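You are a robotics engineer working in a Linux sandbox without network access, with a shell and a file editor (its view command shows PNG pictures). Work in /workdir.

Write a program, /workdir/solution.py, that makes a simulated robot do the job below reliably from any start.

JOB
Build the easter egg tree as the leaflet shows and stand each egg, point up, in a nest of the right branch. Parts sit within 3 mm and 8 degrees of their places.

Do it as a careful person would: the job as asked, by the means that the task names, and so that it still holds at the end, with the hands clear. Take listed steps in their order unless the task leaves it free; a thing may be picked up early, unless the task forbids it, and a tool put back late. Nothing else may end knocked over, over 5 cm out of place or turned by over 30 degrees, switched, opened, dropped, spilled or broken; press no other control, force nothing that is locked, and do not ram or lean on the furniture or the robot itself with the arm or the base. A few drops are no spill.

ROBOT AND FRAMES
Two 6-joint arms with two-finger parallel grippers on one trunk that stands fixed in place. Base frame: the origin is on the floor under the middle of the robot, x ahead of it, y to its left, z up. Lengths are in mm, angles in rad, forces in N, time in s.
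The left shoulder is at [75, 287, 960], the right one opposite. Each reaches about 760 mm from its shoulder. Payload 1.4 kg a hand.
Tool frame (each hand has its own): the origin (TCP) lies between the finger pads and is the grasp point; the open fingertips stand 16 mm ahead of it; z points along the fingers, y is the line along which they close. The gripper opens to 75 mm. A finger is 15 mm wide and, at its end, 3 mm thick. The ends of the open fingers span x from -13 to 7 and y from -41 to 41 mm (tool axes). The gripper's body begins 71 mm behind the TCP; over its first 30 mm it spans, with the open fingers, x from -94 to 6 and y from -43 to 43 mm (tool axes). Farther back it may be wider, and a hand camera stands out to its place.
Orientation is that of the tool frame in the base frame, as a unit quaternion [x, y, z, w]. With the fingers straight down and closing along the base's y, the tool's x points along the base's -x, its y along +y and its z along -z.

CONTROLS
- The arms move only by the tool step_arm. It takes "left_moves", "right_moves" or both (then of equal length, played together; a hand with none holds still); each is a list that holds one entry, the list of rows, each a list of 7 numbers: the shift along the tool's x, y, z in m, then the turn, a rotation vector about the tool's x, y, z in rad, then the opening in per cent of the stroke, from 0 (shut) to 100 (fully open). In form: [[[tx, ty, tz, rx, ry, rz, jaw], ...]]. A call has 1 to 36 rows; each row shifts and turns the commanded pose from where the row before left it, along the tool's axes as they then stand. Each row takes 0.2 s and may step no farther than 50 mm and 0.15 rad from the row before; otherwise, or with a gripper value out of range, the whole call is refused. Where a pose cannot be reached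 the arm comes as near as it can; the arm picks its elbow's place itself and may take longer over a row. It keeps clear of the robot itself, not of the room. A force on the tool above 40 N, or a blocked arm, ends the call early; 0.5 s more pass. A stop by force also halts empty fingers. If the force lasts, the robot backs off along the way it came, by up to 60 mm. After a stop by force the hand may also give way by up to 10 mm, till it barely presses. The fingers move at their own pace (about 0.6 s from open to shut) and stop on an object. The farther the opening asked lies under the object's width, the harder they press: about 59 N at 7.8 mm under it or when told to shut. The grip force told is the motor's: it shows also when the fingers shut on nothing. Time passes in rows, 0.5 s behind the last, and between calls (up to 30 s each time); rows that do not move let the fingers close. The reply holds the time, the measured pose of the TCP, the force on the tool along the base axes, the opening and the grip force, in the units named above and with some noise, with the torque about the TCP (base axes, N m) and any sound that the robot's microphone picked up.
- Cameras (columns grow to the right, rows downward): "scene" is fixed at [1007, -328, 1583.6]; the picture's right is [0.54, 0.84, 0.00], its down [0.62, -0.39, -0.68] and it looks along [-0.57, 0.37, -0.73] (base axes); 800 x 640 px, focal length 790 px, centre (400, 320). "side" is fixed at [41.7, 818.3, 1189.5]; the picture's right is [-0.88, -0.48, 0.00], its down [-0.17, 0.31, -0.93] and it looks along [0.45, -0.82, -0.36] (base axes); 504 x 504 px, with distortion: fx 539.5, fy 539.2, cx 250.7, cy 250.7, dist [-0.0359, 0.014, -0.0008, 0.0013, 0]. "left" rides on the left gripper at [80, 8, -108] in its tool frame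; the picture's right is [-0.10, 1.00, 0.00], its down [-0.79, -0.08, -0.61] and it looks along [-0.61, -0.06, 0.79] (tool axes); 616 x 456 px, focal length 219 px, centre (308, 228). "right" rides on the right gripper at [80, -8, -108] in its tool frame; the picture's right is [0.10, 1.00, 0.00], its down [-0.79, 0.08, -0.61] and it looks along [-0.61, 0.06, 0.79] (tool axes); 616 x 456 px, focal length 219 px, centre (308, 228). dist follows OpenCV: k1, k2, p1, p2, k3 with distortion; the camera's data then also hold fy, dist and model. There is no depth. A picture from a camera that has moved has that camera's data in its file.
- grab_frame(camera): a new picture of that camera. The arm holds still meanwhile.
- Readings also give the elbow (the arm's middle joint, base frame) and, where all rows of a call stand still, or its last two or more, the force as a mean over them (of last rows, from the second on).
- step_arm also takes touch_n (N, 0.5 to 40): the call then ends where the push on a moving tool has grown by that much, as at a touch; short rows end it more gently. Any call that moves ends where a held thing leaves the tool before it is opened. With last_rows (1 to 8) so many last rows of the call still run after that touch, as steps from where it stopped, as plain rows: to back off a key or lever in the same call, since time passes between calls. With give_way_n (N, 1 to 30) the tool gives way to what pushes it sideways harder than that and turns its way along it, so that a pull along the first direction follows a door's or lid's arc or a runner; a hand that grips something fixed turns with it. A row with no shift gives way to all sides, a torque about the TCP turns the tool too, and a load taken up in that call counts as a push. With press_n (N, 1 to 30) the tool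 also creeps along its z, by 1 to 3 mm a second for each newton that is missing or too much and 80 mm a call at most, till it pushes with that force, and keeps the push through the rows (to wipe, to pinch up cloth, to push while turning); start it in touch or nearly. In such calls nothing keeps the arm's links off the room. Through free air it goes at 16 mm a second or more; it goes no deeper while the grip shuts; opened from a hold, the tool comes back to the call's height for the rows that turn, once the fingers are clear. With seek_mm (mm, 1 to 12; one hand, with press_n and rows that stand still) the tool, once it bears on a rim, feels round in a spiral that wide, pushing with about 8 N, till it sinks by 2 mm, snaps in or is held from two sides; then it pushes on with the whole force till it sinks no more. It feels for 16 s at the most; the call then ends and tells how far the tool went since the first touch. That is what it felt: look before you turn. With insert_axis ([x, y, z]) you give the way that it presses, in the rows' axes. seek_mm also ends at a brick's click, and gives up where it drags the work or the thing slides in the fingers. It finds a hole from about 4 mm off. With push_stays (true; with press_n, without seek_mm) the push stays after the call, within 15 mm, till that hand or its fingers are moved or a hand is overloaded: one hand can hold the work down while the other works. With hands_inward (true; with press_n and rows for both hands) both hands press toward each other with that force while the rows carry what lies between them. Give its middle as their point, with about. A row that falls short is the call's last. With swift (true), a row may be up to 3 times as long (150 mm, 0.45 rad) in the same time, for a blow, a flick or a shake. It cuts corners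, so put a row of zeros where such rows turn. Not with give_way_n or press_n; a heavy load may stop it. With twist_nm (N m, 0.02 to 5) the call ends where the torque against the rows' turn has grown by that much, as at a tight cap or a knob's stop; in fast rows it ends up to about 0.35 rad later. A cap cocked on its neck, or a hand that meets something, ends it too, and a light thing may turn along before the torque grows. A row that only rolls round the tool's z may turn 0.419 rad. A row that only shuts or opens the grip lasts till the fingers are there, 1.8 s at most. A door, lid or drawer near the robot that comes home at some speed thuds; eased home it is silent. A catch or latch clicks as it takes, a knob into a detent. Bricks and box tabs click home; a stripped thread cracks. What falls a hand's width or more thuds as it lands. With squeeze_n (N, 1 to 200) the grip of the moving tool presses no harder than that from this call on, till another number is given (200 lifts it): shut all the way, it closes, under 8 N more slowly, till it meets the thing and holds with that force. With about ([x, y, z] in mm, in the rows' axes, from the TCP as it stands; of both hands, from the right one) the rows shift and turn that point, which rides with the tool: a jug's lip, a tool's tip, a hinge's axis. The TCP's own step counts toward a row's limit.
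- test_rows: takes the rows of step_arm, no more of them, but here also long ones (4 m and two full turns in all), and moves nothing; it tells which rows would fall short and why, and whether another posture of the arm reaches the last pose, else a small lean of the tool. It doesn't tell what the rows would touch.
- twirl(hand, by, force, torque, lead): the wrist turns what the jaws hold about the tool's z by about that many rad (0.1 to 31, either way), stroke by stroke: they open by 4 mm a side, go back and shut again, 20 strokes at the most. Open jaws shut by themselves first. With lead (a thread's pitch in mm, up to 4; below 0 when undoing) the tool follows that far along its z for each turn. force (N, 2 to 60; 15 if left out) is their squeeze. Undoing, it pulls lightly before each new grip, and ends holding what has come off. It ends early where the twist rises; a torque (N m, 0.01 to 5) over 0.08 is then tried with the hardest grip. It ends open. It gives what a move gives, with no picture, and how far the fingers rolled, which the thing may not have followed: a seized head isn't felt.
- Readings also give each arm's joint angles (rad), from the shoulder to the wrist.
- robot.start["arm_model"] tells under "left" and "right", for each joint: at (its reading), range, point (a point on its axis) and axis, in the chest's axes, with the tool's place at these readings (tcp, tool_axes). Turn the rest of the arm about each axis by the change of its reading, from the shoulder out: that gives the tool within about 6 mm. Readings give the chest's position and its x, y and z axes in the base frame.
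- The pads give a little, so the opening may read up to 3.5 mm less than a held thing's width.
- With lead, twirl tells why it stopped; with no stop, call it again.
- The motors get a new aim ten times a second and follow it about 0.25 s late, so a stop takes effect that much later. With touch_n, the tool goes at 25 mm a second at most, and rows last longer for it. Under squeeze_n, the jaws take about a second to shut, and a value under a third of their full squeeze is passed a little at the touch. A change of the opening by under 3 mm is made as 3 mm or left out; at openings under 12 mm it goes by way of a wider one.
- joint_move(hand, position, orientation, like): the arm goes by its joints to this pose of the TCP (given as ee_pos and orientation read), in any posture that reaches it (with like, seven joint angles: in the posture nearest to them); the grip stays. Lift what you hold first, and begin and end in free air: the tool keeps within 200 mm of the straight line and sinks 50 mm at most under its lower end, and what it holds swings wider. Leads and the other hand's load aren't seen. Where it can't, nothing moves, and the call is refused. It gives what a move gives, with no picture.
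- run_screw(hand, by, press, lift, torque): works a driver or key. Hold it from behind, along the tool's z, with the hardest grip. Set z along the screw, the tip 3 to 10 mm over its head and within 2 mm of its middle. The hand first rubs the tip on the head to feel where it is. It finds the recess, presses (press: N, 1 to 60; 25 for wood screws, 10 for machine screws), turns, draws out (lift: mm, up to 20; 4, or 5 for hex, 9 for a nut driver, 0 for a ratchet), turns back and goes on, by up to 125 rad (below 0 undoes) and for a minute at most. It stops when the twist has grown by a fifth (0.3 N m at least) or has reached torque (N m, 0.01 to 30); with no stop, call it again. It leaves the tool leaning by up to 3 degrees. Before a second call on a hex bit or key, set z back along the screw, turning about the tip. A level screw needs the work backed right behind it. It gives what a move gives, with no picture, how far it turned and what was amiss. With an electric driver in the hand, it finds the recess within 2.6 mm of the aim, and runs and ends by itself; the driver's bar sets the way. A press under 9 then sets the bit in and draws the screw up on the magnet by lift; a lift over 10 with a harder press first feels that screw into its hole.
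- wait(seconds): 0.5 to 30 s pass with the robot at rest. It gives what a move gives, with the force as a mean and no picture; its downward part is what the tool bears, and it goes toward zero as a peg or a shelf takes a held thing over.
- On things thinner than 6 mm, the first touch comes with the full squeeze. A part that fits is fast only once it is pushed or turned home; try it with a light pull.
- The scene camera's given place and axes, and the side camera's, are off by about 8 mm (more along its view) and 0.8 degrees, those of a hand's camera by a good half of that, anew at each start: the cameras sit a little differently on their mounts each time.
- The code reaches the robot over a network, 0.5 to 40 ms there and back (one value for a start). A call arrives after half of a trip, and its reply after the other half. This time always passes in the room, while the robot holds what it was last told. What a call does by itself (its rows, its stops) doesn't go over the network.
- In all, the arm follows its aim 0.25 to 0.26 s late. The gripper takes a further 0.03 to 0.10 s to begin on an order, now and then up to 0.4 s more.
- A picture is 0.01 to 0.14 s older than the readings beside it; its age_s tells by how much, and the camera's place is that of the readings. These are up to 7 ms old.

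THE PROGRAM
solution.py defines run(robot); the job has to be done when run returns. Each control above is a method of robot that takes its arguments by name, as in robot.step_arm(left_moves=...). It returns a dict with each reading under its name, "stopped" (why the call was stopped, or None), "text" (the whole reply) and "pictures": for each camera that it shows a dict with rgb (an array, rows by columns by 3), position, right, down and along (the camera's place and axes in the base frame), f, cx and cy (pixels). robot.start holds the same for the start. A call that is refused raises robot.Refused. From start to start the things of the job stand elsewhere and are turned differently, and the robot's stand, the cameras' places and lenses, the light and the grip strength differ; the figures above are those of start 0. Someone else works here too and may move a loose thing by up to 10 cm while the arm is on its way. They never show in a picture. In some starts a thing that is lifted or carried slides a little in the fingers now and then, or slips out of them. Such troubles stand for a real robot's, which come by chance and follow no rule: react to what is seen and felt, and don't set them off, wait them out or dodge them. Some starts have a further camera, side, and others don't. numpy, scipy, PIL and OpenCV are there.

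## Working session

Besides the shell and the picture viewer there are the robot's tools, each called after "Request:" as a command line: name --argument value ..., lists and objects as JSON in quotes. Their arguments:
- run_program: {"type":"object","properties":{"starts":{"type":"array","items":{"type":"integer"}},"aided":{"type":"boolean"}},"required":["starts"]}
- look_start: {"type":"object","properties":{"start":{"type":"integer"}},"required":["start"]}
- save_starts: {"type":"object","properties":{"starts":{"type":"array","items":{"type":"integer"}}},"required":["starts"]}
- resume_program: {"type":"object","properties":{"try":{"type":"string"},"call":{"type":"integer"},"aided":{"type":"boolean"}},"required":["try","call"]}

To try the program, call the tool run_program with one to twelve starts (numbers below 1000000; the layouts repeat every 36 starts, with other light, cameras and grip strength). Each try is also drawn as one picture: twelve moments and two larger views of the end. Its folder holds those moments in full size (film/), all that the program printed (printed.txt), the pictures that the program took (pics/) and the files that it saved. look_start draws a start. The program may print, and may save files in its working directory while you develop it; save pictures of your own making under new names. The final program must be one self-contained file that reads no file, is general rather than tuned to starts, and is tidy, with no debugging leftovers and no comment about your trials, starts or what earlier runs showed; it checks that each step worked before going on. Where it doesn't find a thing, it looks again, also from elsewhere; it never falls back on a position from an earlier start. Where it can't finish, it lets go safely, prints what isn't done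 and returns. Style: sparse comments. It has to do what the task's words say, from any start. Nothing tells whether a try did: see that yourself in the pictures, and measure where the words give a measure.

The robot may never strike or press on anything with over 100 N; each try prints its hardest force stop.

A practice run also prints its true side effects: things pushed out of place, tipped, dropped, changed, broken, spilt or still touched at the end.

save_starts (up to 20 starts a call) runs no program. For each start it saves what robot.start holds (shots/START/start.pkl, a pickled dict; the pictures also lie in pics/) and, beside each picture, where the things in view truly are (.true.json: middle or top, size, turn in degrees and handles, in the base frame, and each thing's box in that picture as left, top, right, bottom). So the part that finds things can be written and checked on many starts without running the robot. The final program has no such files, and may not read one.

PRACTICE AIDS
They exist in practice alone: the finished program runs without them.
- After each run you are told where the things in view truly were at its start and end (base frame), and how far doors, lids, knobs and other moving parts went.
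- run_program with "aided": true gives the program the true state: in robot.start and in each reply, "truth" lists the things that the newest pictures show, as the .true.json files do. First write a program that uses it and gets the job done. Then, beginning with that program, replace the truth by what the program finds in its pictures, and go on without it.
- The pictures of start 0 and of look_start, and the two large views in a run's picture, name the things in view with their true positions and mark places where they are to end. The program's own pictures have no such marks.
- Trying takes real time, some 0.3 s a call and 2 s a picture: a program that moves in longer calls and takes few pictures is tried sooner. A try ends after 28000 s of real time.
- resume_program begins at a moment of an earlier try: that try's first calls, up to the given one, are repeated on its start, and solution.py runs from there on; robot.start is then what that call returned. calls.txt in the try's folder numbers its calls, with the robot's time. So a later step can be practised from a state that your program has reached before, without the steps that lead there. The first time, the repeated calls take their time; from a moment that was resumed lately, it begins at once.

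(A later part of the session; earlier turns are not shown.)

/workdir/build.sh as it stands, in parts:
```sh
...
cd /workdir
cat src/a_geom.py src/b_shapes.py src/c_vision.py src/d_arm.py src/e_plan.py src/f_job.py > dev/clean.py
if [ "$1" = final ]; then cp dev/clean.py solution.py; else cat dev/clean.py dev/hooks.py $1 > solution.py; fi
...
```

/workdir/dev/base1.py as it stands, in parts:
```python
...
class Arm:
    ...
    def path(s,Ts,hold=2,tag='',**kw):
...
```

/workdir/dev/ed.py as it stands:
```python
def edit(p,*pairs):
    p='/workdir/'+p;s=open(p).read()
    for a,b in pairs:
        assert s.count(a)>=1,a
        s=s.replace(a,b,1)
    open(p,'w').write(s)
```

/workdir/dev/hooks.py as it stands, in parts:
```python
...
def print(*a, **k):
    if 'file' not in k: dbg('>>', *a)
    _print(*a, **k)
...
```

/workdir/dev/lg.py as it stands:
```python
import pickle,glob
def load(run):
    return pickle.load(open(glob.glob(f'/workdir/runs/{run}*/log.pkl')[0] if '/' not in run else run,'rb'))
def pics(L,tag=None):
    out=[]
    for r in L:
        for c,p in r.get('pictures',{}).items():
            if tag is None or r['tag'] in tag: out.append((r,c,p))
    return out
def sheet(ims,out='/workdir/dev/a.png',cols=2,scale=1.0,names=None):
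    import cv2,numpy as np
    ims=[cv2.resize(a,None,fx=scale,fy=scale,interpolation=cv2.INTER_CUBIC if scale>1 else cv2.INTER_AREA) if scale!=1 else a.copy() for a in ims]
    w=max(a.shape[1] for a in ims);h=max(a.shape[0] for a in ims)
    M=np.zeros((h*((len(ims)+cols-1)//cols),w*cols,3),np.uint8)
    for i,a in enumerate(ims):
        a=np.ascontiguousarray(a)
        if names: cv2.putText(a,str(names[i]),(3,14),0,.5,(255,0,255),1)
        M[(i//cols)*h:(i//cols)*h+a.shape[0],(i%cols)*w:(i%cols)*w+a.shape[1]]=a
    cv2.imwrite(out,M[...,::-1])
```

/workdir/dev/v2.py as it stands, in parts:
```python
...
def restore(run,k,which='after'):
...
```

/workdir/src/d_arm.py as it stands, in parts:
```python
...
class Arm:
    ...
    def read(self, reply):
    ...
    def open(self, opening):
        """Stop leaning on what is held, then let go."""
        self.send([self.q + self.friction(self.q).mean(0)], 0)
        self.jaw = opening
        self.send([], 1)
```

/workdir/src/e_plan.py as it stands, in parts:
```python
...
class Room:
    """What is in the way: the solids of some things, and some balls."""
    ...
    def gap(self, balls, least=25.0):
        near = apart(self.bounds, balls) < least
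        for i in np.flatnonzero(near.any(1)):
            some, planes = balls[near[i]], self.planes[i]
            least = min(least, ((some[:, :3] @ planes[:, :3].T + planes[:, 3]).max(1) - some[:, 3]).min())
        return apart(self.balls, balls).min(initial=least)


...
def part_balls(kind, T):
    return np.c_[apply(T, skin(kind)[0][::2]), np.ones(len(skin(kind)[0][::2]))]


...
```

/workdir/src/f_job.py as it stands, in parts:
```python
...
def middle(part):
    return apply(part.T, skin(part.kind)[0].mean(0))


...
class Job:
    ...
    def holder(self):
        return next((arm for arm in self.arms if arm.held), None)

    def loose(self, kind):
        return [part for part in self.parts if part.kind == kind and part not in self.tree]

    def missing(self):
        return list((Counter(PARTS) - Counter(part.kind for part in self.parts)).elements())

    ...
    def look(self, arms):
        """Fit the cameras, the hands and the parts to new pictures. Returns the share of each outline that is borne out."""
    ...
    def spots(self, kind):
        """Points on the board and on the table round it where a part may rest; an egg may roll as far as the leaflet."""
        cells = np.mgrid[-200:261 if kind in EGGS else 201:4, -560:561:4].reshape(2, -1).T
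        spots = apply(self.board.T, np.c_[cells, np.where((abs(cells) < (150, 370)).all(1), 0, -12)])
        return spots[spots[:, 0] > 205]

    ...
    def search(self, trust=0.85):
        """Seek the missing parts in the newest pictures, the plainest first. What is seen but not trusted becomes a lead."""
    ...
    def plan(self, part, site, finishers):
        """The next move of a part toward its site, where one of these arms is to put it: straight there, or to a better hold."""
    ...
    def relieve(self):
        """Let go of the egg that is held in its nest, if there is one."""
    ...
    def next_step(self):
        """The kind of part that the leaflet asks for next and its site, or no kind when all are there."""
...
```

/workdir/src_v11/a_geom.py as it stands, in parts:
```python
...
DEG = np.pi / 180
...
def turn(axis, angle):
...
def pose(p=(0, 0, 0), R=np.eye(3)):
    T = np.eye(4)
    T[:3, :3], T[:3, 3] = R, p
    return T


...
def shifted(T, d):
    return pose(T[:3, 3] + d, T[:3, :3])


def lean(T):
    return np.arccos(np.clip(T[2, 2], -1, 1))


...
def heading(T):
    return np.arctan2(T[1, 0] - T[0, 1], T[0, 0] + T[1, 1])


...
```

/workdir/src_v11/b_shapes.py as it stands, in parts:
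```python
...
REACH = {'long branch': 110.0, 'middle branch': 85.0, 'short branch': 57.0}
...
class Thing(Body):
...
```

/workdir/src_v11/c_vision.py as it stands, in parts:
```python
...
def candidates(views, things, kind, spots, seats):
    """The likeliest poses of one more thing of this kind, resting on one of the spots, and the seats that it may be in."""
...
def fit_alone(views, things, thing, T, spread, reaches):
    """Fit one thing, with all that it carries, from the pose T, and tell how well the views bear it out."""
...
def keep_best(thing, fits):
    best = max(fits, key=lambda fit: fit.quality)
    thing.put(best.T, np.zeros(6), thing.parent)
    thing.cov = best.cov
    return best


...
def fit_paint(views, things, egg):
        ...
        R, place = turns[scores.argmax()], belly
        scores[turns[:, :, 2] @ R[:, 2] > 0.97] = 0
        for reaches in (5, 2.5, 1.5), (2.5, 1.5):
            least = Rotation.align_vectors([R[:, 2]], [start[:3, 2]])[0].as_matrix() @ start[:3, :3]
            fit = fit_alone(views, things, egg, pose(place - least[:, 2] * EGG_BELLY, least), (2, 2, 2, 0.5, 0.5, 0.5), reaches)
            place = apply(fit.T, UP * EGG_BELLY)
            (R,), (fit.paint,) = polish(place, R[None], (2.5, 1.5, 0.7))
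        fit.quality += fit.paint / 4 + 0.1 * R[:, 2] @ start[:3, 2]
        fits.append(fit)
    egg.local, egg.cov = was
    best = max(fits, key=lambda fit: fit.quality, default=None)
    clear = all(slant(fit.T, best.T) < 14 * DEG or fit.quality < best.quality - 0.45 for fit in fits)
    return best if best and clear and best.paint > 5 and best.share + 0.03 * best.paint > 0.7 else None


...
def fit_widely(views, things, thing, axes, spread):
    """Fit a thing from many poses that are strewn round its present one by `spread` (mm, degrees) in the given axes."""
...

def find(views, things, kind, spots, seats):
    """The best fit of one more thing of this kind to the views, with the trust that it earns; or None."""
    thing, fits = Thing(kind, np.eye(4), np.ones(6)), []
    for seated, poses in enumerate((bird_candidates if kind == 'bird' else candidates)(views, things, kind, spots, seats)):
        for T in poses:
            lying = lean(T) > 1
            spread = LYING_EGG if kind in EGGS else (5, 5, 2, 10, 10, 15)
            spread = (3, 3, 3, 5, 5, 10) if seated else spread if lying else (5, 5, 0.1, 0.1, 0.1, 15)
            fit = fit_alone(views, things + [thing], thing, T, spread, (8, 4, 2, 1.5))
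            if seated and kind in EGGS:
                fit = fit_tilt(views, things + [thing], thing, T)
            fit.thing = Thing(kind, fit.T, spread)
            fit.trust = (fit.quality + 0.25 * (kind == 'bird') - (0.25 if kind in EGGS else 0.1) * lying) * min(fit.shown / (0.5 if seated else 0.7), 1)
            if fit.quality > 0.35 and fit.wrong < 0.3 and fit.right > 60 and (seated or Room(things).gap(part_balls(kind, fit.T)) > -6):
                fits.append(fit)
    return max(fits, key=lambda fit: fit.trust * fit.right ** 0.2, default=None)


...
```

```bash
cd /workdir; cat > dev/t7.py <<'EOF'
exec(open('/workdir/dev/v2.py').read())
np.set_printoptions(precision=1,suppress=True,linewidth=200)
run='020_start313';kind='long branch'
for k in map(int,sys.argv[1:]):
    job,arms=restore(run,k,'before');job.parts=[p for p in job.parts if p.kind!=kind];seen=job.look(arms)
    if not job.views: continue
    t=time.time();views,things=job.views,job.things
    poses=candidates(views,things,kind,job.spots(kind),[])[0];thing=Thing(kind,np.eye(4),np.ones(6));out=[]
    f=find(views,things,kind,job.spots(kind),[])
    print(k,arms[0].name,'find',f and round(f.trust,2),[ (T[:2,3].round().tolist(),round(heading(T)/DEG)) for T in poses])
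    for T in poses[:2]:
        fits=[]
        eye=views[0].eye.T[:3,3];ray=(eye-T[:3,3])/(eye-T[:3,3])[2]
        for pitch,roll in product((-10,0,10),(-35,0,35)):
            P=shifted(T,ray*18)@pose(R=turn(1,pitch*DEG)@turn(0,roll*DEG))
            fits.append(fit_alone(views,things+[thing],thing,P,(8,8,8,12,6,6),(14,8,4,2,1.5)))
        b=keep_best(thing,fits);print('   q %.2f sh %.2f'%(b.quality,b.share),end='')
        b=fit_widely(views,things+[thing],thing,thing.T[:3,:3],(6,6,6,15,5,4))
        print(' -> q %.2f sh %.2f wrong %.2f shown %.2f'%(b.quality,b.share,b.wrong,b.shown),b.T[:3,3],'x',b.T[:3,0].round(2).tolist(),'z',b.T[:3,2].round(2).tolist(),'gap %.1f'%Room(things).gap(part_balls(kind,b.T)),'%.0fs'%(time.time()-t),flush=True)
EOF
export OMP_NUM_THREADS=1; (python3 dev/t7.py 48 50 52 54 56 58 60 > /tmp/a.txt & python3 dev/t7.py 49 51 53 55 57 59 61 > /tmp/b.txt; wait); cat /tmp/a.txt /tmp/b.txt
```

```text
48 left find None [([593.0, 288.0], 88), ([593.0, 272.0], 88), ([597.0, 336.0], 84), ([581.0, 280.0], 84)]
   q 0.63 sh 0.59 -> q 0.84 sh 0.64 wrong 0.24 shown 0.21 [580.7 288.2 766.4] x [0.13, 0.98, -0.12] z [0.29, 0.08, 0.95] gap -2.4 6s
   q 0.71 sh 0.65 -> q 0.87 sh 0.66 wrong 0.25 shown 0.48 [570.9 277.5 777.2] x [0.04, 1.0, 0.01] z [0.37, -0.02, 0.93] gap 18.1 8s
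50 right find None []
52 left find 0.0 [([511.0, 67.0], 28), ([523.0, 76.0], 28), ([527.0, 60.0], 36), ([511.0, 83.0], 24)]
   q 1.02 sh 0.74 -> q 1.23 sh 0.77 wrong 0.00 shown 0.00 [492.7  95.1 770. ] x [0.88, 0.46, -0.04] z [0.25, -0.38, 0.89] gap -6.1 5s
   q 0.86 sh 0.66 -> q 1.09 sh 0.75 wrong 0.00 shown 0.00 [476.1  93.5 781.1] x [0.79, 0.61, 0.05] z [-0.08, 0.03, 1.0] gap 14.1 6s
54 right find None [([503.0, 88.0], 44), ([511.0, 76.0], 36), ([495.0, 75.0], 40), ([519.0, 88.0], 40)]
   q 0.34 sh 0.65 -> q 0.70 sh 0.61 wrong 0.12 shown 0.78 [477.3  67.4 779. ] x [0.71, 0.7, 0.08] z [-0.2, 0.1, 0.97] gap 9.6 5s
   q 0.34 sh 0.51 -> q 0.51 sh 0.52 wrong 0.37 shown 0.33 [474.3  55.8 767.7] x [0.78, 0.62, -0.12] z [-0.14, 0.36, 0.92] gap -6.5 7s
56 left find 0.17 [([491.0, 80.0], 40), ([499.0, 64.0], 48), ([507.0, 84.0], 44), ([483.0, 68.0], 44)]
   q 1.52 sh 0.95 -> q 1.67 sh 0.95 wrong 0.00 shown 0.26 [493.9  78.4 771.7] x [0.71, 0.7, 0.1] z [-0.24, 0.11, 0.96] gap -0.3 2s
   q 1.52 sh 0.95 -> q 1.67 sh 0.95 wrong 0.00 shown 0.26 [494.   78.3 771.6] x [0.71, 0.7, 0.1] z [-0.24, 0.11, 0.96] gap -0.4 3s
58 right find None []
60 left find 0.08 [([495.0, 79.0], 44), ([487.0, 67.0], 40), ([507.0, 91.0], 44), ([487.0, 91.0], 52)]
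   q 1.44 sh 0.93 -> q 1.58 sh 0.92 wrong 0.00 shown 0.11 [495.   77.7 771.3] x [0.7, 0.7, 0.1] z [-0.29, 0.16, 0.94] gap -0.6 2s
   q 0.51 sh 0.61 -> q 1.03 sh 0.86 wrong 0.27 shown 0.22 [493.9  79.2 761.6] x [0.7, 0.71, 0.04] z [-0.24, 0.18, 0.95] gap -7.6 3s
49 left find None [([499.0, 75.0], 40), ([511.0, 87.0], 44), ([523.0, 95.0], 40), ([491.0, 63.0], 40)]
   q 1.50 sh 0.91 -> q 1.64 sh 0.91 wrong 0.00 shown 1.00 [495.5  78.1 770.9] x [0.71, 0.7, 0.11] z [-0.29, 0.15, 0.94] gap -1.2 2s
   q 1.51 sh 0.92 -> q 1.64 sh 0.90 wrong 0.00 shown 1.00 [495.6  78.2 770.8] x [0.71, 0.7, 0.11] z [-0.29, 0.15, 0.94] gap -1.2 3s
51 left find None [([511.0, 75.0], 40), ([443.0, 27.0], 36), ([515.0, 92.0], 40), ([467.0, 35.0], 40)]
   q 1.24 sh 0.81 -> q 1.40 sh 0.83 wrong 0.05 shown 0.08 [494.7  78.  771.3] x [0.7, 0.7, 0.11] z [-0.27, 0.12, 0.96] gap -0.7 2s
   q 0.39 sh 0.41 -> q 0.60 sh 0.63 wrong 0.28 shown 0.00 [433.3  27.2 781. ] x [0.82, 0.53, -0.23] z [-0.26, 0.7, 0.67] gap -8.7 4s
53 left find None [([495.0, 75.0], 44), ([507.0, 83.0], 44), ([483.0, 67.0], 44), ([495.0, 91.0], 48)]
   q 1.51 sh 0.94 -> q 1.64 sh 0.93 wrong 0.00 shown 0.92 [495.1  77.9 771.1] x [0.71, 0.7, 0.11] z [-0.29, 0.14, 0.95] gap -0.7 2s
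   q 1.52 sh 0.95 -> q 1.66 sh 0.94 wrong 0.00 shown 0.92 [495.1  77.9 771.1] x [0.7, 0.7, 0.11] z [-0.29, 0.14, 0.95] gap -0.6 3s
55 left find 0.0 [([495.0, 72.0], 40), ([507.0, 64.0], 32), ([515.0, 76.0], 36), ([503.0, 88.0], 44)]
   q 1.32 sh 0.84 -> q 1.31 sh 0.80 wrong 0.05 shown 0.06 [490.7  74.9 776.9] x [0.71, 0.7, 0.1] z [-0.39, 0.27, 0.88] gap 3.5 2s
   q 1.33 sh 0.86 -> q 1.48 sh 0.85 wrong 0.00 shown 0.00 [496.1  75.9 768.8] x [0.74, 0.67, 0.01] z [-0.26, 0.28, 0.92] gap -5.0 3s
57 left find None [([503.0, 64.0], 32), ([495.0, 76.0], 44), ([515.0, 56.0], 32), ([515.0, 76.0], 32)]
   q 0.52 sh 0.61 -> q 1.05 sh 0.87 wrong 0.24 shown 0.88 [494.4  78.1 771.5] x [0.71, 0.7, 0.11] z [-0.3, 0.16, 0.94] gap -0.3 5s
   q 0.71 sh 0.63 -> q 0.82 sh 0.59 wrong 0.23 shown 0.86 [467.   83.3 773.8] x [0.72, 0.69, 0.1] z [0.33, -0.46, 0.83] gap 2.3 8s
59 left find 0.0 [([519.0, 48.0], 28), ([511.0, 60.0], 20), ([528.0, 32.0], 32), ([503.0, 75.0], 8)]
   q 0.42 sh 0.64 -> q 1.06 sh 0.83 wrong 0.12 shown 0.00 [484.2  88.  775.1] x [0.79, 0.6, 0.07] z [-0.21, 0.16, 0.96] gap 7.0 4s
   q 0.54 sh 0.64 -> q 0.94 sh 0.70 wrong 0.00 shown 0.01 [473.1 101.8 783.2] x [0.84, 0.55, 0.07] z [0.07, -0.23, 0.97] gap 15.1 5s
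61 right find None [([451.0, 75.0], 64), ([467.0, 59.0], 52), ([443.0, 55.0], 176)]
   q 0.28 sh 0.50 -> q 0.76 sh 0.62 wrong 0.00 shown 0.30 [463.1  36.6 762.9] x [0.41, 0.91, -0.07] z [0.0, 0.08, 1.0] gap -4.2 1s
   q 0.46 sh 0.40 -> q 0.52 sh 0.44 wrong 0.00 shown 0.01 [474.4  -0.2 788.6] x [0.52, 0.85, -0.09] z [0.26, -0.06, 0.97] gap -5.1 3s
```

```bash
cd /workdir; python3 - <<'EOF'
import sys;sys.path.insert(0,'dev')
from ed import edit
edit('src/c_vision.py',
('''def find(views, things, kind, spots, seats):
    """The best fit of one more thing of this kind to the views, with the trust that it earns; or None."""
    thing, fits = Thing(kind, np.eye(4), np.ones(6)), []
    for seated, poses in enumerate((bird_candidates if kind == 'bird' else candidates)(views, things, kind, spots, seats)):
''','''def propped(views, things, thing, T):
    """Fits of a branch that looks like one at T but leans on something else."""
    ray, spread, fits = views[0].eye.T[:3, 3] - T[:3, 3], (8, 8, 8, 12, 6, 6), []
    for pitch, roll in product((-10, 0, 10), (-35, 0, 35)):
        start = shifted(T, ray / ray[2] * 18) @ pose(R=turn(1, pitch * DEG) @ turn(0, roll * DEG))
        fit = fit_alone(views, things + [thing], thing, start, spread, (14, 8, 4, 2, 1.5))
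        fit.thing, fit.trust = Thing(thing.kind, fit.T, np.full(6, 2)), (fit.quality - 0.5) * min(fit.shown / 0.7, 1)
        if fit.quality > 1.2 and lean(fit.T) > 5 * DEG and abs(Room(things).gap(part_balls(thing.kind, fit.T))) < 4:
            fits.append(fit)
    return fits


def find(views, things, kind, spots, seats):
    """The best fit of one more thing of this kind to the views, with the trust that it earns; or None."""
    thing, fits = Thing(kind, np.eye(4), np.ones(6)), []
    resting_poses, seated_poses = (bird_candidates if kind == 'bird' else candidates)(views, things, kind, spots, seats)
    for seated, poses in enumerate((resting_poses, seated_poses)):
'''),
('''                fits.append(fit)
    return max(fits, key=lambda fit: fit.trust * fit.right ** 0.2, default=None)
''','''                fits.append(fit)
    if kind in REACH and resting_poses and all(fit.trust < 0.6 for fit in fits):
        fits += propped(views, things, thing, resting_poses[0])
    return max(fits, key=lambda fit: fit.trust * fit.right ** 0.2, default=None)
'''))
EOF
cat > dev/t8.py <<'EOF'
exec(open('/workdir/dev/v2.py').read())
np.set_printoptions(precision=1,suppress=True,linewidth=200)
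run='020_start313';kind='long branch'
for k in map(int,sys.argv[1:]):
    job,arms=restore(run,k,'before');job.parts=[p for p in job.parts if p.kind!=kind];job.look(arms)
    t=time.time();job.search();print(k,job.missing(),[(l.kind,middle(l)) for l in job.leads],'%.0fs'%(time.time()-t))
    for p in job.loose(kind):
        m=job.plan(p,job.next_step()[1],job.arms)
        print('  ',p.T[:3,3],'lean %.0f'%(lean(p.T)/DEG),'plan %.1f'%m.cost,*([m.arm.name,'rough',m.grasp.rough,m.site.base.kind,m.end[:3,3]] if m.cost<1e9 else []),'%.0fs'%(time.time()-t),flush=True)
EOF
export OMP_NUM_THREADS=1; (python3 dev/t8.py 47 48 50 52 54 56 > /tmp/a.txt & python3 dev/t8.py 49 51 53 55  > /tmp/b.txt; wait); cat /tmp/a.txt /tmp/b.txt
```

```text
47 ['long branch', 'middle branch'] [('middle branch', array([595.4, 311.2, 759.9])), ('long branch', array([596.7, 337.2, 760. ]))] 4s
48 ['long branch'] [('long branch', array([492. ,  80.8, 780.4]))] 7s
50 ['long branch'] [] 0s
52 ['long branch'] [('long branch', array([523.9,  59.5, 760. ]))] 2s
54 ['long branch'] [] 2s
56 ['long branch'] [('long branch', array([491.9,  78.1, 779.5]))] 1s
49 [] [] 2s
   [495.6  78.1 770.9] lean 20 plan 7.8 left rough False trunk piece [542.8  64.  811.8] 2s
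51 ['long branch'] [('long branch', array([492.5,  77.8, 779. ]))] 2s
53 [] [] 2s
   [495.1  77.9 771.1] lean 19 plan 7.7 left rough False trunk piece [543.1  63.5 811.8] 3s
55 ['long branch'] [('long branch', array([487.5,  76. , 784.2]))] 1s
```

```bash
cd /workdir; grep -l 'refused' runs/0{19,20}_*/log.txt; grep -h -B12 -A3 'refused' runs/0{19,20}_*/log.txt | cut -c1-170; grep -h -B8 -A2 '>> .*out of reach' runs/020_start31[56]/log.txt | cut -c1-170; for r in runs/019_* runs/020_*; do echo $r $(grep -h '>>' $r/log.txt | sed 's/.*>> //' | sort | uniq -c | sort -rn | head -1); done | awk 'NF>1'
```

```text
runs/020_start316/log.txt
[382 689s]   open r (50.3,) 50.4
[383 691s]   line r err [ 0.6  1.7 -2.4] F [ 1.4  0.7 -0.7]
[383 691s] RELIEVE left
[385 692s]   open l (50.1,) 50.2
[386 694s]   line l err [ 0.2 -0.8  2.8] F [-3.4  1.2 -1.4]
[387 694s] look#115 l 0.7mm 0.2deg m0.72  0.7s
[389 694s] look#116 r 0.9mm 0.1deg m0.71 l 0.2mm 0.0deg m0.71  1.3s
[389 694s]   paint blue egg z 12.6 share 0.86 slant 2 lean 2
[389 694s]   tilt blue egg share 0.88 q 1.42 [-0.9  0.1  0.2] lean 0.3 hd 0.1 2.2s
[389 694s] search 0.0s missing [] 
[389 694s] PUT blue egg on middle branch [-0.9  0.1  0.2] lean 0.3 hd 0.1 holds True | tree leans [0.5 0.2 0.8 0.6 0.4 0.2 1.1 0.2 0.3 0.6]
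[389 694s] plan 1.0s yellow egg [ 385.4 -216.3  752.1] lean 0.0 hd -2.4 cost 2.1 left to short branch [396.9 165.9 908.9] tilt -40 rough 0
[391 703s] REPLY refused joint_move it found no way there; nothing moved
[392 704s] >> the right arm stopped: right hand out of reach, approached as far as the arm can
[392 704s] plan 0.9s yellow egg [ 385.4 -216.3  752.1] lean 0.0 hd -2.4 cost 2.1 left to short branch [396.9 165.9 908.9] tilt -40 rough 0
[394 722s] travel 3.8s left err [-2.5  2.7 -7.3]
[605 1053s]   line l err [-0.8 -1.6 -6. ] F [-3.1  0.5 -2.2]
[606 1053s] look#171 l 1.5mm 0.3deg m0.70  0.5s
[608 1053s] look#172 r 0.8mm 0.2deg m0.71 l 0.6mm 0.0deg m0.71  0.9s
[608 1053s]   paint blue egg z 13.4 share 0.85 slant 1 lean 2
[608 1053s]   tilt blue egg share 0.84 q 1.46 [ 1.2  0.7 -0.2] lean 0.3 hd -0.0 1.8s
[608 1053s] search 0.0s missing [] 
[608 1053s] PUT blue egg on middle branch [ 1.2  0.7 -0.2] lean 1.0 hd 0.0 holds True | tree leans [0.8 1.4 0.3 0.7 0.3 0.2 0.9 1.4 1.5 0.7]
[608 1053s] plan 0.5s yellow egg [ 388.1 -167.5  752.1] lean 0.0 hd 1.2 cost 1.6 left to short branch [401.7 214.7 909.1] tilt -30 rough 0
[611 1062s] >> the right arm stopped: right hand out of reach, approached as far as the arm can
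[611 1062s] plan 0.7s yellow egg [ 388.1 -167.5  752.1] lean 0.0 hd 1.2 cost 1.6 left to short branch [401.7 214.7 909.1] tilt -30 rough 0
[614 1080s] travel 2.3s left err [-3.4 -0.1  2.1]
--
[353 640s]   line r err [ 0.6 -1.2 -1.2] F [-1.5 -0.3 -1.3]
[354 640s]   tipping short branch [0.4 1.2 0. ]
[354 640s]   HANDFIT [ 0.  0. -0.]
[354 640s] look#108 r 1.4mm 0.1deg m0.57 fo:110/46 tp:19/58 0.8s
[354 640s] search 0.0s missing [] 
[355 644s]   grip r (20,) 40.5 15.2
[356 644s] look#109 r 0.1mm 0.0deg m0.52 held [0.  0.1 0. ] [-0.2  0.1 -0. ] fo:111/50 0.5s
[357 646s]   line r err [ 2.1  0.9 -0.6] F [-0.3  0.2 -0.3]
[360 653s] >> the right arm stopped: right hand out of reach, approached as far as the arm can
[361 653s] look#110 r 0.6mm 0.2deg m0.68 held [ 0.2 -0.3 -0.2] [-0.9 -0.1 -0.3] be:83/92 0.5s
[361 653s]   paint blue egg z 10.5 share 0.88 slant 0 lean 2
--
[387 694s] look#115 l 0.7mm 0.2deg m0.72  0.7s
[389 694s] look#116 r 0.9mm 0.1deg m0.71 l 0.2mm 0.0deg m0.71  1.3s
[389 694s]   paint blue egg z 12.6 share 0.86 slant 2 lean 2
[389 694s]   tilt blue egg share 0.88 q 1.42 [-0.9  0.1  0.2] lean 0.3 hd 0.1 2.2s
[389 694s] search 0.0s missing [] 
[389 694s] PUT blue egg on middle branch [-0.9  0.1  0.2] lean 0.3 hd 0.1 holds True | tree leans [0.5 0.2 0.8 0.6 0.4 0.2 1.1 0.2 0.3 0.6]
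[389 694s] plan 1.0s yellow egg [ 385.4 -216.3  752.1] lean 0.0 hd -2.4 cost 2.1 left to short branch [396.9 165.9 908.9] tilt -40 rough 0
[391 703s] REPLY refused joint_move it found no way there; nothing moved
[392 704s] >> the right arm stopped: right hand out of reach, approached as far as the arm can
[392 704s] plan 0.9s yellow egg [ 385.4 -216.3  752.1] lean 0.0 hd -2.4 cost 2.1 left to short branch [396.9 165.9 908.9] tilt -40 rough 0
[394 722s] travel 3.8s left err [-2.5  2.7 -7.3]
runs/019_start256 2 the trunk piece does not go on to the peg
runs/019_start259 16 no hold on the long branch
runs/019_start263 8 no hold takes the red egg to its place
runs/019_start267 1 the middle branch is not where it was
runs/019_start268 2 the right arm stopped: stopped in row 7 (right hand): the held thing left the tool; the commanded pose is now the measured one
runs/020_start309 10 the yellow egg does not go down into the nest
runs/020_start313 12 the long branch is not to be found
runs/020_start315 1 the right arm stopped: right hand out of reach, approached as far as the arm can
runs/020_start316 2 the right arm stopped: right hand out of reach, approached as far as the arm can
runs/020_start323 13 the red egg is not to be found
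```

```bash
cd /workdir && cat build.sh && wc -l src/*.py && grep -n "def fill" -A70 src/f_job.py | head -130
```

```text
#!/bin/bash
cd /workdir
cat src/a_geom.py src/b_shapes.py src/c_vision.py src/d_arm.py src/e_plan.py src/f_job.py > dev/clean.py
if [ "$1" = final ]; then cp dev/clean.py solution.py; else cat dev/clean.py dev/hooks.py $1 > solution.py; fi
python3 -m py_compile solution.py && wc -l dev/clean.py
    84 src/a_geom.py
   200 src/b_shapes.py
   618 src/c_vision.py
   272 src/d_arm.py
   185 src/e_plan.py
   928 src/f_job.py
  2287 total
809:    def fill(self, kind, site):
810-        failures = 0
811-        for attempt in range(16):
812-            failures = failures + 1 if self.holder() else 0
813-            try:
814-                self.retry(self.holder(), site, failures) if failures else self.advance(kind, site, attempt)
815-            except Mishap as trouble:
816-                print(trouble)
817-            arm = self.holder()
818-            if arm and arm.opening < 8:
819-                self.forget(arm.held)
820-            for part in self.loose(kind):
821-                if not self.holder() and site.holds(part, 1 + 0.1 * attempt):
822-                    site.seat(part)
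823-                    self.tree.append(part)
824-                    self.sites[part] = site
825-                    return
826-        raise Mishap(f'the {kind} is not in its place')
827-
828-    def next_step(self):
829-        """The kind of part that the leaflet asks for next and its site, or no kind when all are there."""
830-        under = self.tree[:2] + self.stack
831-        if len(self.stack) < len(STACK):
832-            kind, owner = STACK[len(self.stack)], [part for part in under if part.kind in PEGS][-1]
833-            seat = PEGS[owner.kind][0] + BAR_TOP * (under[-1] is not owner)
834-            square = heading(inv(owner.T) @ self.board.T)
835-            yaw = square - wrap(square, np.pi / 2) + np.clip(wrap(square, np.pi / 2), -2.5 * DEG, 2.5 * DEG)
836-            yaw += np.pi / 2 * (kind in ('long branch', 'short branch'))
837-            return kind, Site(owner, upright(UP * seat, yaw), PEGS[owner.kind][1] - seat, SYMMETRY[kind], under[-2:])
838-        for kind, branch in EGGS.items():
839-            sites, fetcher = self.nests([branch], self.tree), self.far_arm(self.loose(kind)).mate
840-            if sites:
841-                return kind, max(sites, key=lambda site: np.linalg.norm((site.at() - fetcher.foot)[:3, 3]))
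842-        return None, None
843-
844-    def askew(self, part):
845-        return wrap(heading(inv(self.board.T) @ part.T), np.pi / 2)
846-
847-    def square(self, branch):
848-        """Turn a branch back in line with the board: an open finger nudges one of its nests, a little at a time."""
849-        rate, reach, opening = self.rater(branch, []), REACH[branch.kind], 60
850-        beyond = branch.T @ upright((0, 0, 0), -self.askew(branch) - np.sign(self.askew(branch)) * 10 / reach)
851-        holds = [grasp for family in grasps(branch.kind, branch.T, 2) for grasp in family if grasp.rough]
852-        cost, arm, grasp = min(((rate(arm, branch.T @ grasp.T, opening, HOVER) + strain(arm.joints(beyond @ grasp.T, 0, SPARE)) / 4, arm, grasp)
853-                                for arm, grasp in product(self.arms, holds)), key=lambda option: option[0])
854-        if cost > 30:
855-            raise Mishap(f'no finger gets at the {branch.kind}')
856-        arm.jaw, play = opening, (opening - grasp.width) / 2 / abs(grasp.T[1, 1]) / reach
857-        self.travel(arm, shifted(branch.T @ grasp.T, UP * HOVER))
858-        for height in (HOVER, 12, 0):
859-            arm.line(shifted(branch.T @ grasp.T, UP * height))
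860-            self.look([arm])
861-        try:
862-            for _ in range(9):
863-                was = self.askew(branch)
864-                nudge = -np.clip(was, -4 / reach, 4 / reach)
865-                arm.line(branch.T @ upright((0, 0, 0), nudge + np.sign(nudge) * play) @ grasp.T, 6)
866-                branch.local = branch.local @ upright((0, 0, 0), nudge / 2)
867-                for part in self.stack:
868-                    part.loosen((0, 0, 0, 0, 0, 3 if part is branch else 1))
869-                self.look([arm])
870-                if self.askew(branch) * np.sign(was) < 1.5 * DEG:
871-                    break
872-                play += ((self.askew(branch) - was) / nudge < 0.3) / reach
873-        finally:
874-            arm.line(branch.T @ grasp.T)
875-            arm.rise(HOVER)
876-        self.look([arm])
877-
878-    def inspect(self):
879-        """Look the tree over from both sides; an egg or the bird that does not sit right counts as loose again."""
```

```bash
cd /workdir && cat dev/dry.py && cat dev/ed.py
```

```text
# kinematic dry run with perfect sight
import sys,os,pickle,json,glob,time
os.makedirs('/tmp/dry%d'%os.getpid(),exist_ok=True);os.chdir('/tmp/dry%d'%os.getpid())
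exec(compile(open(os.environ.get('SRC','/workdir/dev/clean.py')).read(),'/workdir/dev/clean.py','exec'))
np.set_printoptions(precision=1,suppress=True,linewidth=200)
def kind_of(n): return n.replace(' easter','').replace('pale work ','').replace('egg tree ','').replace('wooden ','')
def true_pose(o):
    k=kind_of(o['name']);c=np.array(o['centre'])
    if o['tilt']<5: return upright([c[0],c[1],752],0 if k=='board' else (o['yaw']+90*(k=='bird'))*DEG)
    R=turn(2,o['yaw']*DEG)@(turn(1,np.pi/2)@turn(2,.3) if k!='bird' else turn(0,99*DEG))
    if k=='trunk piece' and c[1]>-200 and c[0]<400 and R[0,2]>0: R=turn(2,np.pi)@R
    P=np.concatenate([s.points for s in SHAPES[k]])@R.T
    if FLIP: R=turn(2,FLIP*DEG)@R;P=P@turn(2,FLIP*DEG).T
    t=c-(P.min(0)+P.max(0))/2;t[2]=(740 if c[2]<760 else 752)-P[:,2].min()
    return pose(t,R)
class Mock:
    class Refused(Exception): pass
    def __init__(s,st):
        s.start=pickle.load(open(f'/workdir/shots/{st}/start.pkl','rb'));tr={}
        for f in glob.glob(f'/workdir/shots/{st}/pics/*.true.json'):
            for o in json.load(open(f))['things']: tr[tuple(o['centre'])]=o
        s.tr=list(tr.values());s.t=0;s.calls=0;s.pics=0
class Dry(Job):
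    def survey(s):
        for o in s.robot.tr:
            k=kind_of(o['name'])
            if k=='board': s.board.local=true_pose(o)
            elif k in SHAPES: s.parts.append(Thing(k,true_pose(o),np.ones(6)))
        f=s.loose('foot')[0];s.tree=[f,Thing('peg',upright(f.T[:3,3]),np.ones(6),f)];s.parts.append(s.tree[1])
        for a in s.arms: a.bias[12]=float(os.environ.get('DX',0));a.predict();a.follow([a.home]);a.doubt*=0.01
    def look(s,arms):
        s.robot.pics+=len(arms);return {t:1 for t in s.things}
    def plan(s,part,site,f):
        m=Job.plan(s,part,site,f);m.goal=site;return m
    def review(s,*a):
        s.parts+=GONE;GONE.clear();s.leads=[]
    def forget(s,p):
        T=p.T;Job.forget(s,p);p.local=T;GONE.append(p)
    def pick(s,part,m,site,least):
        W[0]=m.grasp.width
        if VERB or m.cost>12: LOG.append('%s %s c%.0f%s t%.0f%s'%(part.kind.split()[0],m.arm.name[0],m.cost,'*'*(m.site is not m.goal),np.arcsin(m.grasp.T[2,0])/DEG,' rough'*m.grasp.rough))
        N[0]+=1
        Job.pick(s,part,m,site,least)
    def inspect(s):
        Job.inspect(s)
        if os.environ.get('SQ'):
            for b in s.stack[1::2]:
                t=s.robot.t;s.square(b);LOG.append('sq%.0f'%(s.robot.t-t))
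    def relieve(s):
        a=s.steadier
        if a: LOG.append('PAIR' if not s.wants_steadying(s.sites[s.tree[-1]]) else 'SINGLE')
        Job.relieve(s)
    def watch(s,arm,t,*a,**k):
        o=Job.watch(s,arm,t,*a,**k);d=np.linalg.norm(arm.eye.T[:3,3]-t)
        if not o or d>300: LOG.append('watch %s %.0f'%(o,d))
        return o
def fit_spin(*a): pass
Job.views=[]
Dry.search=lambda s,*a:None
FLIP=float(os.environ.get('FLIP',0));GONE=[];W=[0];N=[0];VERB=os.environ.get('V')
def send(s,aims,rest,**o):
    n=0
    for aim in aims:
        w=twist(inv(forward(s.q))@forward(aim));n+=int(max(np.linalg.norm(w[:3])/48,np.linalg.norm(w[3:])/.145))+1
        s.q=np.clip(s.q,aim-s.friction(aim)[1],aim-s.friction(aim)[0])
    s.robot.t+=.2*(n+rest)+.5;s.robot.calls+=1
    s.opening=s.jaw if s.jaw else W[0];s.predict()
Arm.send=send
def print(*a):
    if 'placed' not in a: LOG.append('!'+' '.join(map(str,a)))
    if sum(l[0]=='!' for l in LOG)>2: raise KeyError('many')
if __name__=='__main__':
  for st in map(int,sys.argv[1:]):
    LOG=[];GONE.clear();N[0]=0;t0=time.time();rb=Mock(st);j=Dry(rb)
    try: j.build();j.withdraw()
    except (Mishap,KeyError) as e: LOG.append('FAIL '+str(e))
    sys.stdout.write('%d: picks %d sim %.0fs pics %d cpu %.0fs | %s\n'%(st,N[0],rb.t,rb.pics,time.time()-t0,' | '.join(LOG)));sys.stdout.flush()
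def edit(p,*pairs):
    p='/workdir/'+p;s=open(p).read()
    for a,b in pairs:
        assert s.count(a)>=1,a
        s=s.replace(a,b,1)
    open(p,'w').write(s)
```

```bash
cd /workdir && export OMP_NUM_THREADS=1 && head -20 src/a_geom.py && grep -n "attempt > 4" -B8 -A12 src/f_job.py && grep -n "def restate" -A22 src/d_arm.py && grep -n "restate" -B6 -A6 src/f_job.py
```

```text
from collections import Counter
from functools import cache
from itertools import product, takewhile
from types import SimpleNamespace

import cv2
import numpy as np
from scipy import ndimage
from scipy.linalg import block_diag
from scipy.spatial import ConvexHull
from scipy.spatial.distance import cdist
from scipy.spatial.transform import Rotation

DEG = np.pi / 180
UP = np.array([0.0, 0.0, 1.0])


# ---------------------------------------------------------------- poses

def turn(axis, angle):
770-            self.relieve()
771-        return choice or best(self.arms)
772-
773-    def far_arm(self, parts):
774-        return max(self.arms, key=lambda arm: sum(np.linalg.norm((part.T - arm.foot)[:3, 3]) for part in parts))
775-
776-    def advance(self, kind, site, attempt):
777-        """Make one move toward having a part of this kind in the site."""
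778:        if attempt > 4:
779-            self.relieve()
780-        if kind == 'bird' and attempt == 0:
781-            for bird in self.loose(kind):
782-                self.forget(bird)
783-        self.seek([] if self.loose(kind) else [kind])
784-        self.settle()
785-        for egg in self.loose(kind) if kind in EGGS else ():
786-            if egg in self.parts and (lean(egg.T) > 9 * DEG or attempt and not egg.parent and egg is not self.latest and not self.ringed(egg)):
787-                self.study(egg)
788-        parts = [part for part in self.loose(kind) if site.near(part)] or self.loose(kind)
789-        if not parts:
790-            raise Mishap(f'the {kind} is not to be found')
185:    def restate(self):
186-        """Rows only step the commanded pose, so errors in it add up: give it outright. Returns whether that was accepted."""
187-        try:
188-            self.read(self.robot.joint_move(
189-                hand=self.name, position=self.command[:3, 3].tolist(), like=list(self.reply[self.name + '_joint angles']),
190-                orientation=Rotation.from_matrix(self.command[:3, :3]).as_quat().tolist()))
191-        except self.robot.Refused:
192-            return False
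193-        self.predict()
194-        return True
195-
196-    def restart(self):
197-        """After a stop, make the commanded pose a known one again."""
198-        self.command = self.aim(inverse(inv(self.foot) @ shifted(self.told, UP * 3)))
199-        if not self.restate():
200-            self.command = self.told
201-        self.read(self.robot.wait(seconds=0.5))
202-        self.predict()
203-
204-    def friction(self, q):
205-        """By how much each joint trails its command at q, going down and going up its range."""
206-        return self.lag * (1 + 0.6 * (abs(load(q)) - (0, 1, 0.68, 0.2, 0.1, 0)))
207-
330-        if way is None:
331-            raise Mishap(f'no free way for the {arm.name} arm')
332-        return way
333-
334-    def travel(self, arm, T):
335-        """Take the tool to T; where the arm is unsure of its place, look before the last stretch."""
336:        stated = arm.restate()
337-        way = self.way(arm, arm.joints(T, 0, SPARE))
338-        far = [i for i, q in enumerate(way) if np.linalg.norm((arm.tool(q) - T)[:3, 3]) > 55]
339-        if far and arm.unsure(way[-1]) > 3:
340-            arm.follow(way[:far[-1] + 1])
341-            self.look([arm])
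342-            way = self.way(arm, arm.joints(T, 0, SPARE))
343-        arm.follow(way)
344-        if not stated:
345:            arm.restate()
346-
347-    def watch(self, arm, target, worth=None, keep_off=np.zeros((0, 4))):
348-        """Bring the arm's camera to a place with a clear view of the target."""
349-        room, hand, other, tries = self.room(arm, keep_off), self.load(arm), arm.mate, 0
350-        points = target + np.array(box((-12, 12), (-12, 12), (-10, 14)))
351-        for q in vantages(arm, target, worth):
```

```bash
cd /workdir && diff -r src_v11 src
```

```text
diff -r src_v11/c_vision.py src/c_vision.py
567a568,579
> def propped(views, things, thing, T):
>     """Fits of a branch that looks like one at T but leans on something else."""
>     ray, spread, fits = views[0].eye.T[:3, 3] - T[:3, 3], (8, 8, 8, 12, 6, 6), []
>     for pitch, roll in product((-10, 0, 10), (-35, 0, 35)):
>         start = shifted(T, ray / ray[2] * 18) @ pose(R=turn(1, pitch * DEG) @ turn(0, roll * DEG))
>         fit = fit_alone(views, things + [thing], thing, start, spread, (14, 8, 4, 2, 1.5))
>         fit.thing, fit.trust = Thing(thing.kind, fit.T, np.full(6, 2)), (fit.quality - 0.5) * min(fit.shown / 0.7, 1)
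>         if fit.quality > 1.2 and lean(fit.T) > 5 * DEG and abs(Room(things).gap(part_balls(thing.kind, fit.T))) < 4:
>             fits.append(fit)
>     return fits
> 
> 
571c583,584
<     for seated, poses in enumerate((bird_candidates if kind == 'bird' else candidates)(views, things, kind, spots, seats)):
---
>     resting_poses, seated_poses = (bird_candidates if kind == 'bird' else candidates)(views, things, kind, spots, seats)
>     for seated, poses in enumerate((resting_poses, seated_poses)):
582a596,597
>     if kind in REACH and resting_poses and all(fit.trust < 0.6 for fit in fits):
>         fits += propped(views, things, thing, resting_poses[0])
diff -r src_v11/d_arm.py src/d_arm.py
75c75
<         self.command, self.adrift, self.jaw, self.side, self.held, self.mate = self.told, False, STROKE, np.zeros(6), None, None
---
>         self.command, self.jaw, self.side, self.held, self.mate = self.told, STROKE, np.zeros(6), None, None
185,187c185,186
<     def restart(self):
<         """After a stop, make the commanded pose a known one again."""
<         self.command, self.adrift = self.aim(inverse(inv(self.foot) @ shifted(self.told, UP * 3))), False
---
>     def restate(self):
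>         """Rows only step the commanded pose, so errors in it add up: give it outright. Returns whether that was accepted."""
189,190c188,190
<             self.robot.joint_move(hand=self.name, position=self.command[:3, 3].tolist(), like=list(self.reply[self.name + '_joint angles']),
<                                   orientation=Rotation.from_matrix(self.command[:3, :3]).as_quat().tolist())
---
>             self.read(self.robot.joint_move(
>                 hand=self.name, position=self.command[:3, 3].tolist(), like=list(self.reply[self.name + '_joint angles']),
>                 orientation=Rotation.from_matrix(self.command[:3, :3]).as_quat().tolist()))
192c192,200
<             self.command, self.adrift = self.told, True
---
>             return False
>         self.predict()
>         return True
> 
>     def restart(self):
>         """After a stop, make the commanded pose a known one again."""
>         self.command = self.aim(inverse(inv(self.foot) @ shifted(self.told, UP * 3)))
>         if not self.restate():
>             self.command = self.told
diff -r src_v11/e_plan.py src/e_plan.py
64,66d63
<     elif kind == 'trunk piece' and lying:
<         along = T[:3, :3].T @ turn(2, np.arctan2(T[1, 2], T[0, 2]))
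<         holds = [hold((0, 0, 21), 6, 27), hold((0, 0, 31), 0, 62, (90, 270), (15, 0, -20, -40), True, along)]
68c65,67
<         holds = [hold((0, 0, 24), 6, 27) if kind == 'trunk piece' else hold((0, 0, 24.5), 14.5, 42)]
---
>         holds = [hold((0, 0, 24.5), 14.5, 42) if kind in EGGS else hold((0, 0, 21 if lying else 24), 6, 27)]
>         along, length = T[:3, :3].T @ turn(2, np.arctan2(T[1, 2], T[0, 2])), 54 if kind in EGGS else 62
>         holds += [hold((0, 0, length / 2), 0, length, (90, 270), (30, 15, 0, -20, -40), True, along)] * int(lying)
diff -r src_v11/f_job.py src/f_job.py
8c8
< HOVER, SLACK, ROUGH, ASKEW = 32, 10, 8, 4.5
---
> HOVER, SLACK, ASKEW = 32, 10, 4.5
66c66
<         self.layer = fixture(box((-230, 200), (-550, 550), (0, 58)), self.board)
---
>         self.layer = fixture(box((-230, 260), (-550, 550), (0, 58)), self.board)
97c97,98
<             arm.held = None if arm.held is part else arm.held
---
>             if arm.held is part:
>                 arm.held, arm.jaw = None, max(arm.jaw, 50)
146,148c147,149
<     def spots(self):
<         """Points on the board and on the table round it where a part may rest."""
<         cells = np.mgrid[-200:201:4, -560:561:4].reshape(2, -1).T
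---
>     def spots(self, kind):
>         """Points on the board and on the table round it where a part may rest; an egg may roll as far as the leaflet."""
>         cells = np.mgrid[-200:261 if kind in EGGS else 201:4, -560:561:4].reshape(2, -1).T
181c182
<             fits = [find(self.views, self.things, kind, self.spots(), [site.at() for site in self.seats(kind)])
---
>             fits = [find(self.views, self.things, kind, self.spots(kind), [site.at() for site in self.seats(kind)])
278,279c279,280
<         tour, followed = list(product((0, 1), [(0, -280), (0, 0), (0, 280), (-120, -120), (-120, 120), (0, -440), (0, 440)])), []
<         overlooked = False
---
>         places = [(0, -280), (0, 0), (0, 280), (170, -160), (170, 160), (-120, -120), (-120, 120), (0, -440), (0, 440)]
>         tour, followed, overlooked = list(product((0, 1), places)), [], False
334a336
>         stated = arm.restate()
342,343c344,345
<         if arm.adrift:
<             arm.restart()
---
>         if not stated:
>             arm.restate()
370c372
<             roughness = 0 if not family[0].rough else 3 if site.base.kind not in PEGS else ROUGH if kind in REACH else np.inf
---
>             roughness = 0 if not family[0].rough else 3 if site.base.kind not in PEGS else REACH.get(kind, np.inf) / 7
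511c513
<         """The easiest hold on a lying egg that comes in, and leaves with the egg, nearly level."""
---
>         """The easiest hold on a lying egg that comes in, and leaves with the egg, nearly level or along the fingers."""
514c516
<         for swing, tilt, up, opening in product(range(0, 360, 10), (45, 35, 25, 10, -10, -30, -45), (1, 5), (64, 54)):
---
>         for swing, tilt, up, opening, steep in product(range(0, 360, 10), (45, 35, 25, 10, -10, -30, -45), (1, 5), (64, 54), (1, 0)):
519c521
<             back = unit(R[:, 2] * (-1, -1, 0)) * 60 + UP * 10
---
>             back = unit(R[:, 2] * (-1, -1, -steep)) * 60 + UP * 10
529c531
<         """Draw a lying egg out from under the branches and put it down in the open."""
---
>         """Draw a lying egg out from under the branches or the leaflet and put it down in the open."""
790a793,794
>         # The leaflet is taken to stand as near as it may, but behind an egg that has rolled that far.
>         self.leaflet.local = pose((max(0, *(apply(inv(self.board.T), middle(part))[0] - 182 for part in parts)), 0, 0))
```

```bash
cd /workdir && export OMP_NUM_THREADS=1 && python3 - <<'E'
import sys; sys.path.insert(0,'dev')
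from ed import edit
edit('src/f_job.py',
("        if attempt > 4:\n            self.relieve()","        if attempt > 3:\n            self.relieve()"),
("""        failures = 0
        for attempt in range(16):
            failures""","""        failures, troubles = 0, Counter()
        for attempt in takewhile(lambda _: max(troubles.values(), default=0) < 6, range(16)):
            failures"""),
("""            except Mishap as trouble:
                print(trouble)
            arm = self.holder()
            if arm and arm.opening < 8:""","""            except Mishap as trouble:
                print(trouble)
                troubles[str(trouble)] += 1
            arm = self.holder()
            if arm and arm.opening < 8:"""))
edit('dev/dry.py',("Arm.send=send\n","Arm.send=send\nArm.restate=lambda s:True\n"))
E
./build.sh final && (timeout 280 python3 dev/dry.py 4 & timeout 280 python3 dev/dry.py 19; wait); python3 -m pyflakes solution.py 2>/dev/null | head; sed -n 878,935p src/f_job.py
```

```text
2288 dev/clean.py
19: picks 15 sim 528s pics 218 cpu 82s | watch True 325 | watch True 410 | PAIR | watch False 514 | PAIR
4: picks 17 sim 613s pics 239 cpu 114s | watch True 384 | PAIR | blue r c21* t0 | watch False 521 | blue l c17 t-70 | PAIR | watch False 465

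    def inspect(self):
        """Look the tree over from both sides; an egg or the bird that does not sit right counts as loose again."""
        self.relieve()
        arms = [arm for arm in self.arms if self.watch(arm, self.tree[0].T[:3, 3] + UP * 130, lambda ray: abs(ray[1]))]
        eggs = [part for part in self.tree if part.kind in EGGS]
        self.look(arms)
        for egg in eggs:
            if self.views and self.seen[egg][0] > 25:
                self.check_egg(egg)
        self.review()

    def build(self):
        self.survey()
        self.seek(PARTS)
        if not self.tree:
            raise Mishap('the foot is not to be found')
        squared = []
        for _ in range(28):
            if not self.next_step()[0]:
                self.inspect()
            crooked = [part for part in self.stack[1::2] if abs(self.askew(part)) > ASKEW * DEG and squared.count(part) < 2]
            if self.next_step()[0]:
                self.fill(*self.next_step())
            elif crooked:
                squared.append(crooked[0])
                try:
                    self.square(crooked[0])
                except Mishap as trouble:
                    print(trouble)
            else:
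                return
        raise Mishap('not all parts stay in their places')

    def withdraw(self):
        for arm in self.arms:
            try:
                self.relieve()
                if arm.held:
                    self.set_down(arm)
                arm.follow(self.way(arm, arm.park))
            except Mishap as trouble:
                print(trouble)


def run(robot):
    job = Job(robot)
    try:
        job.build()
    except Mishap as trouble:
        print(f'Not done: {trouble}. Not on the tree:', ', '.join((Counter(PARTS) - Counter(part.kind for part in job.tree)).elements()))
    job.withdraw()
```

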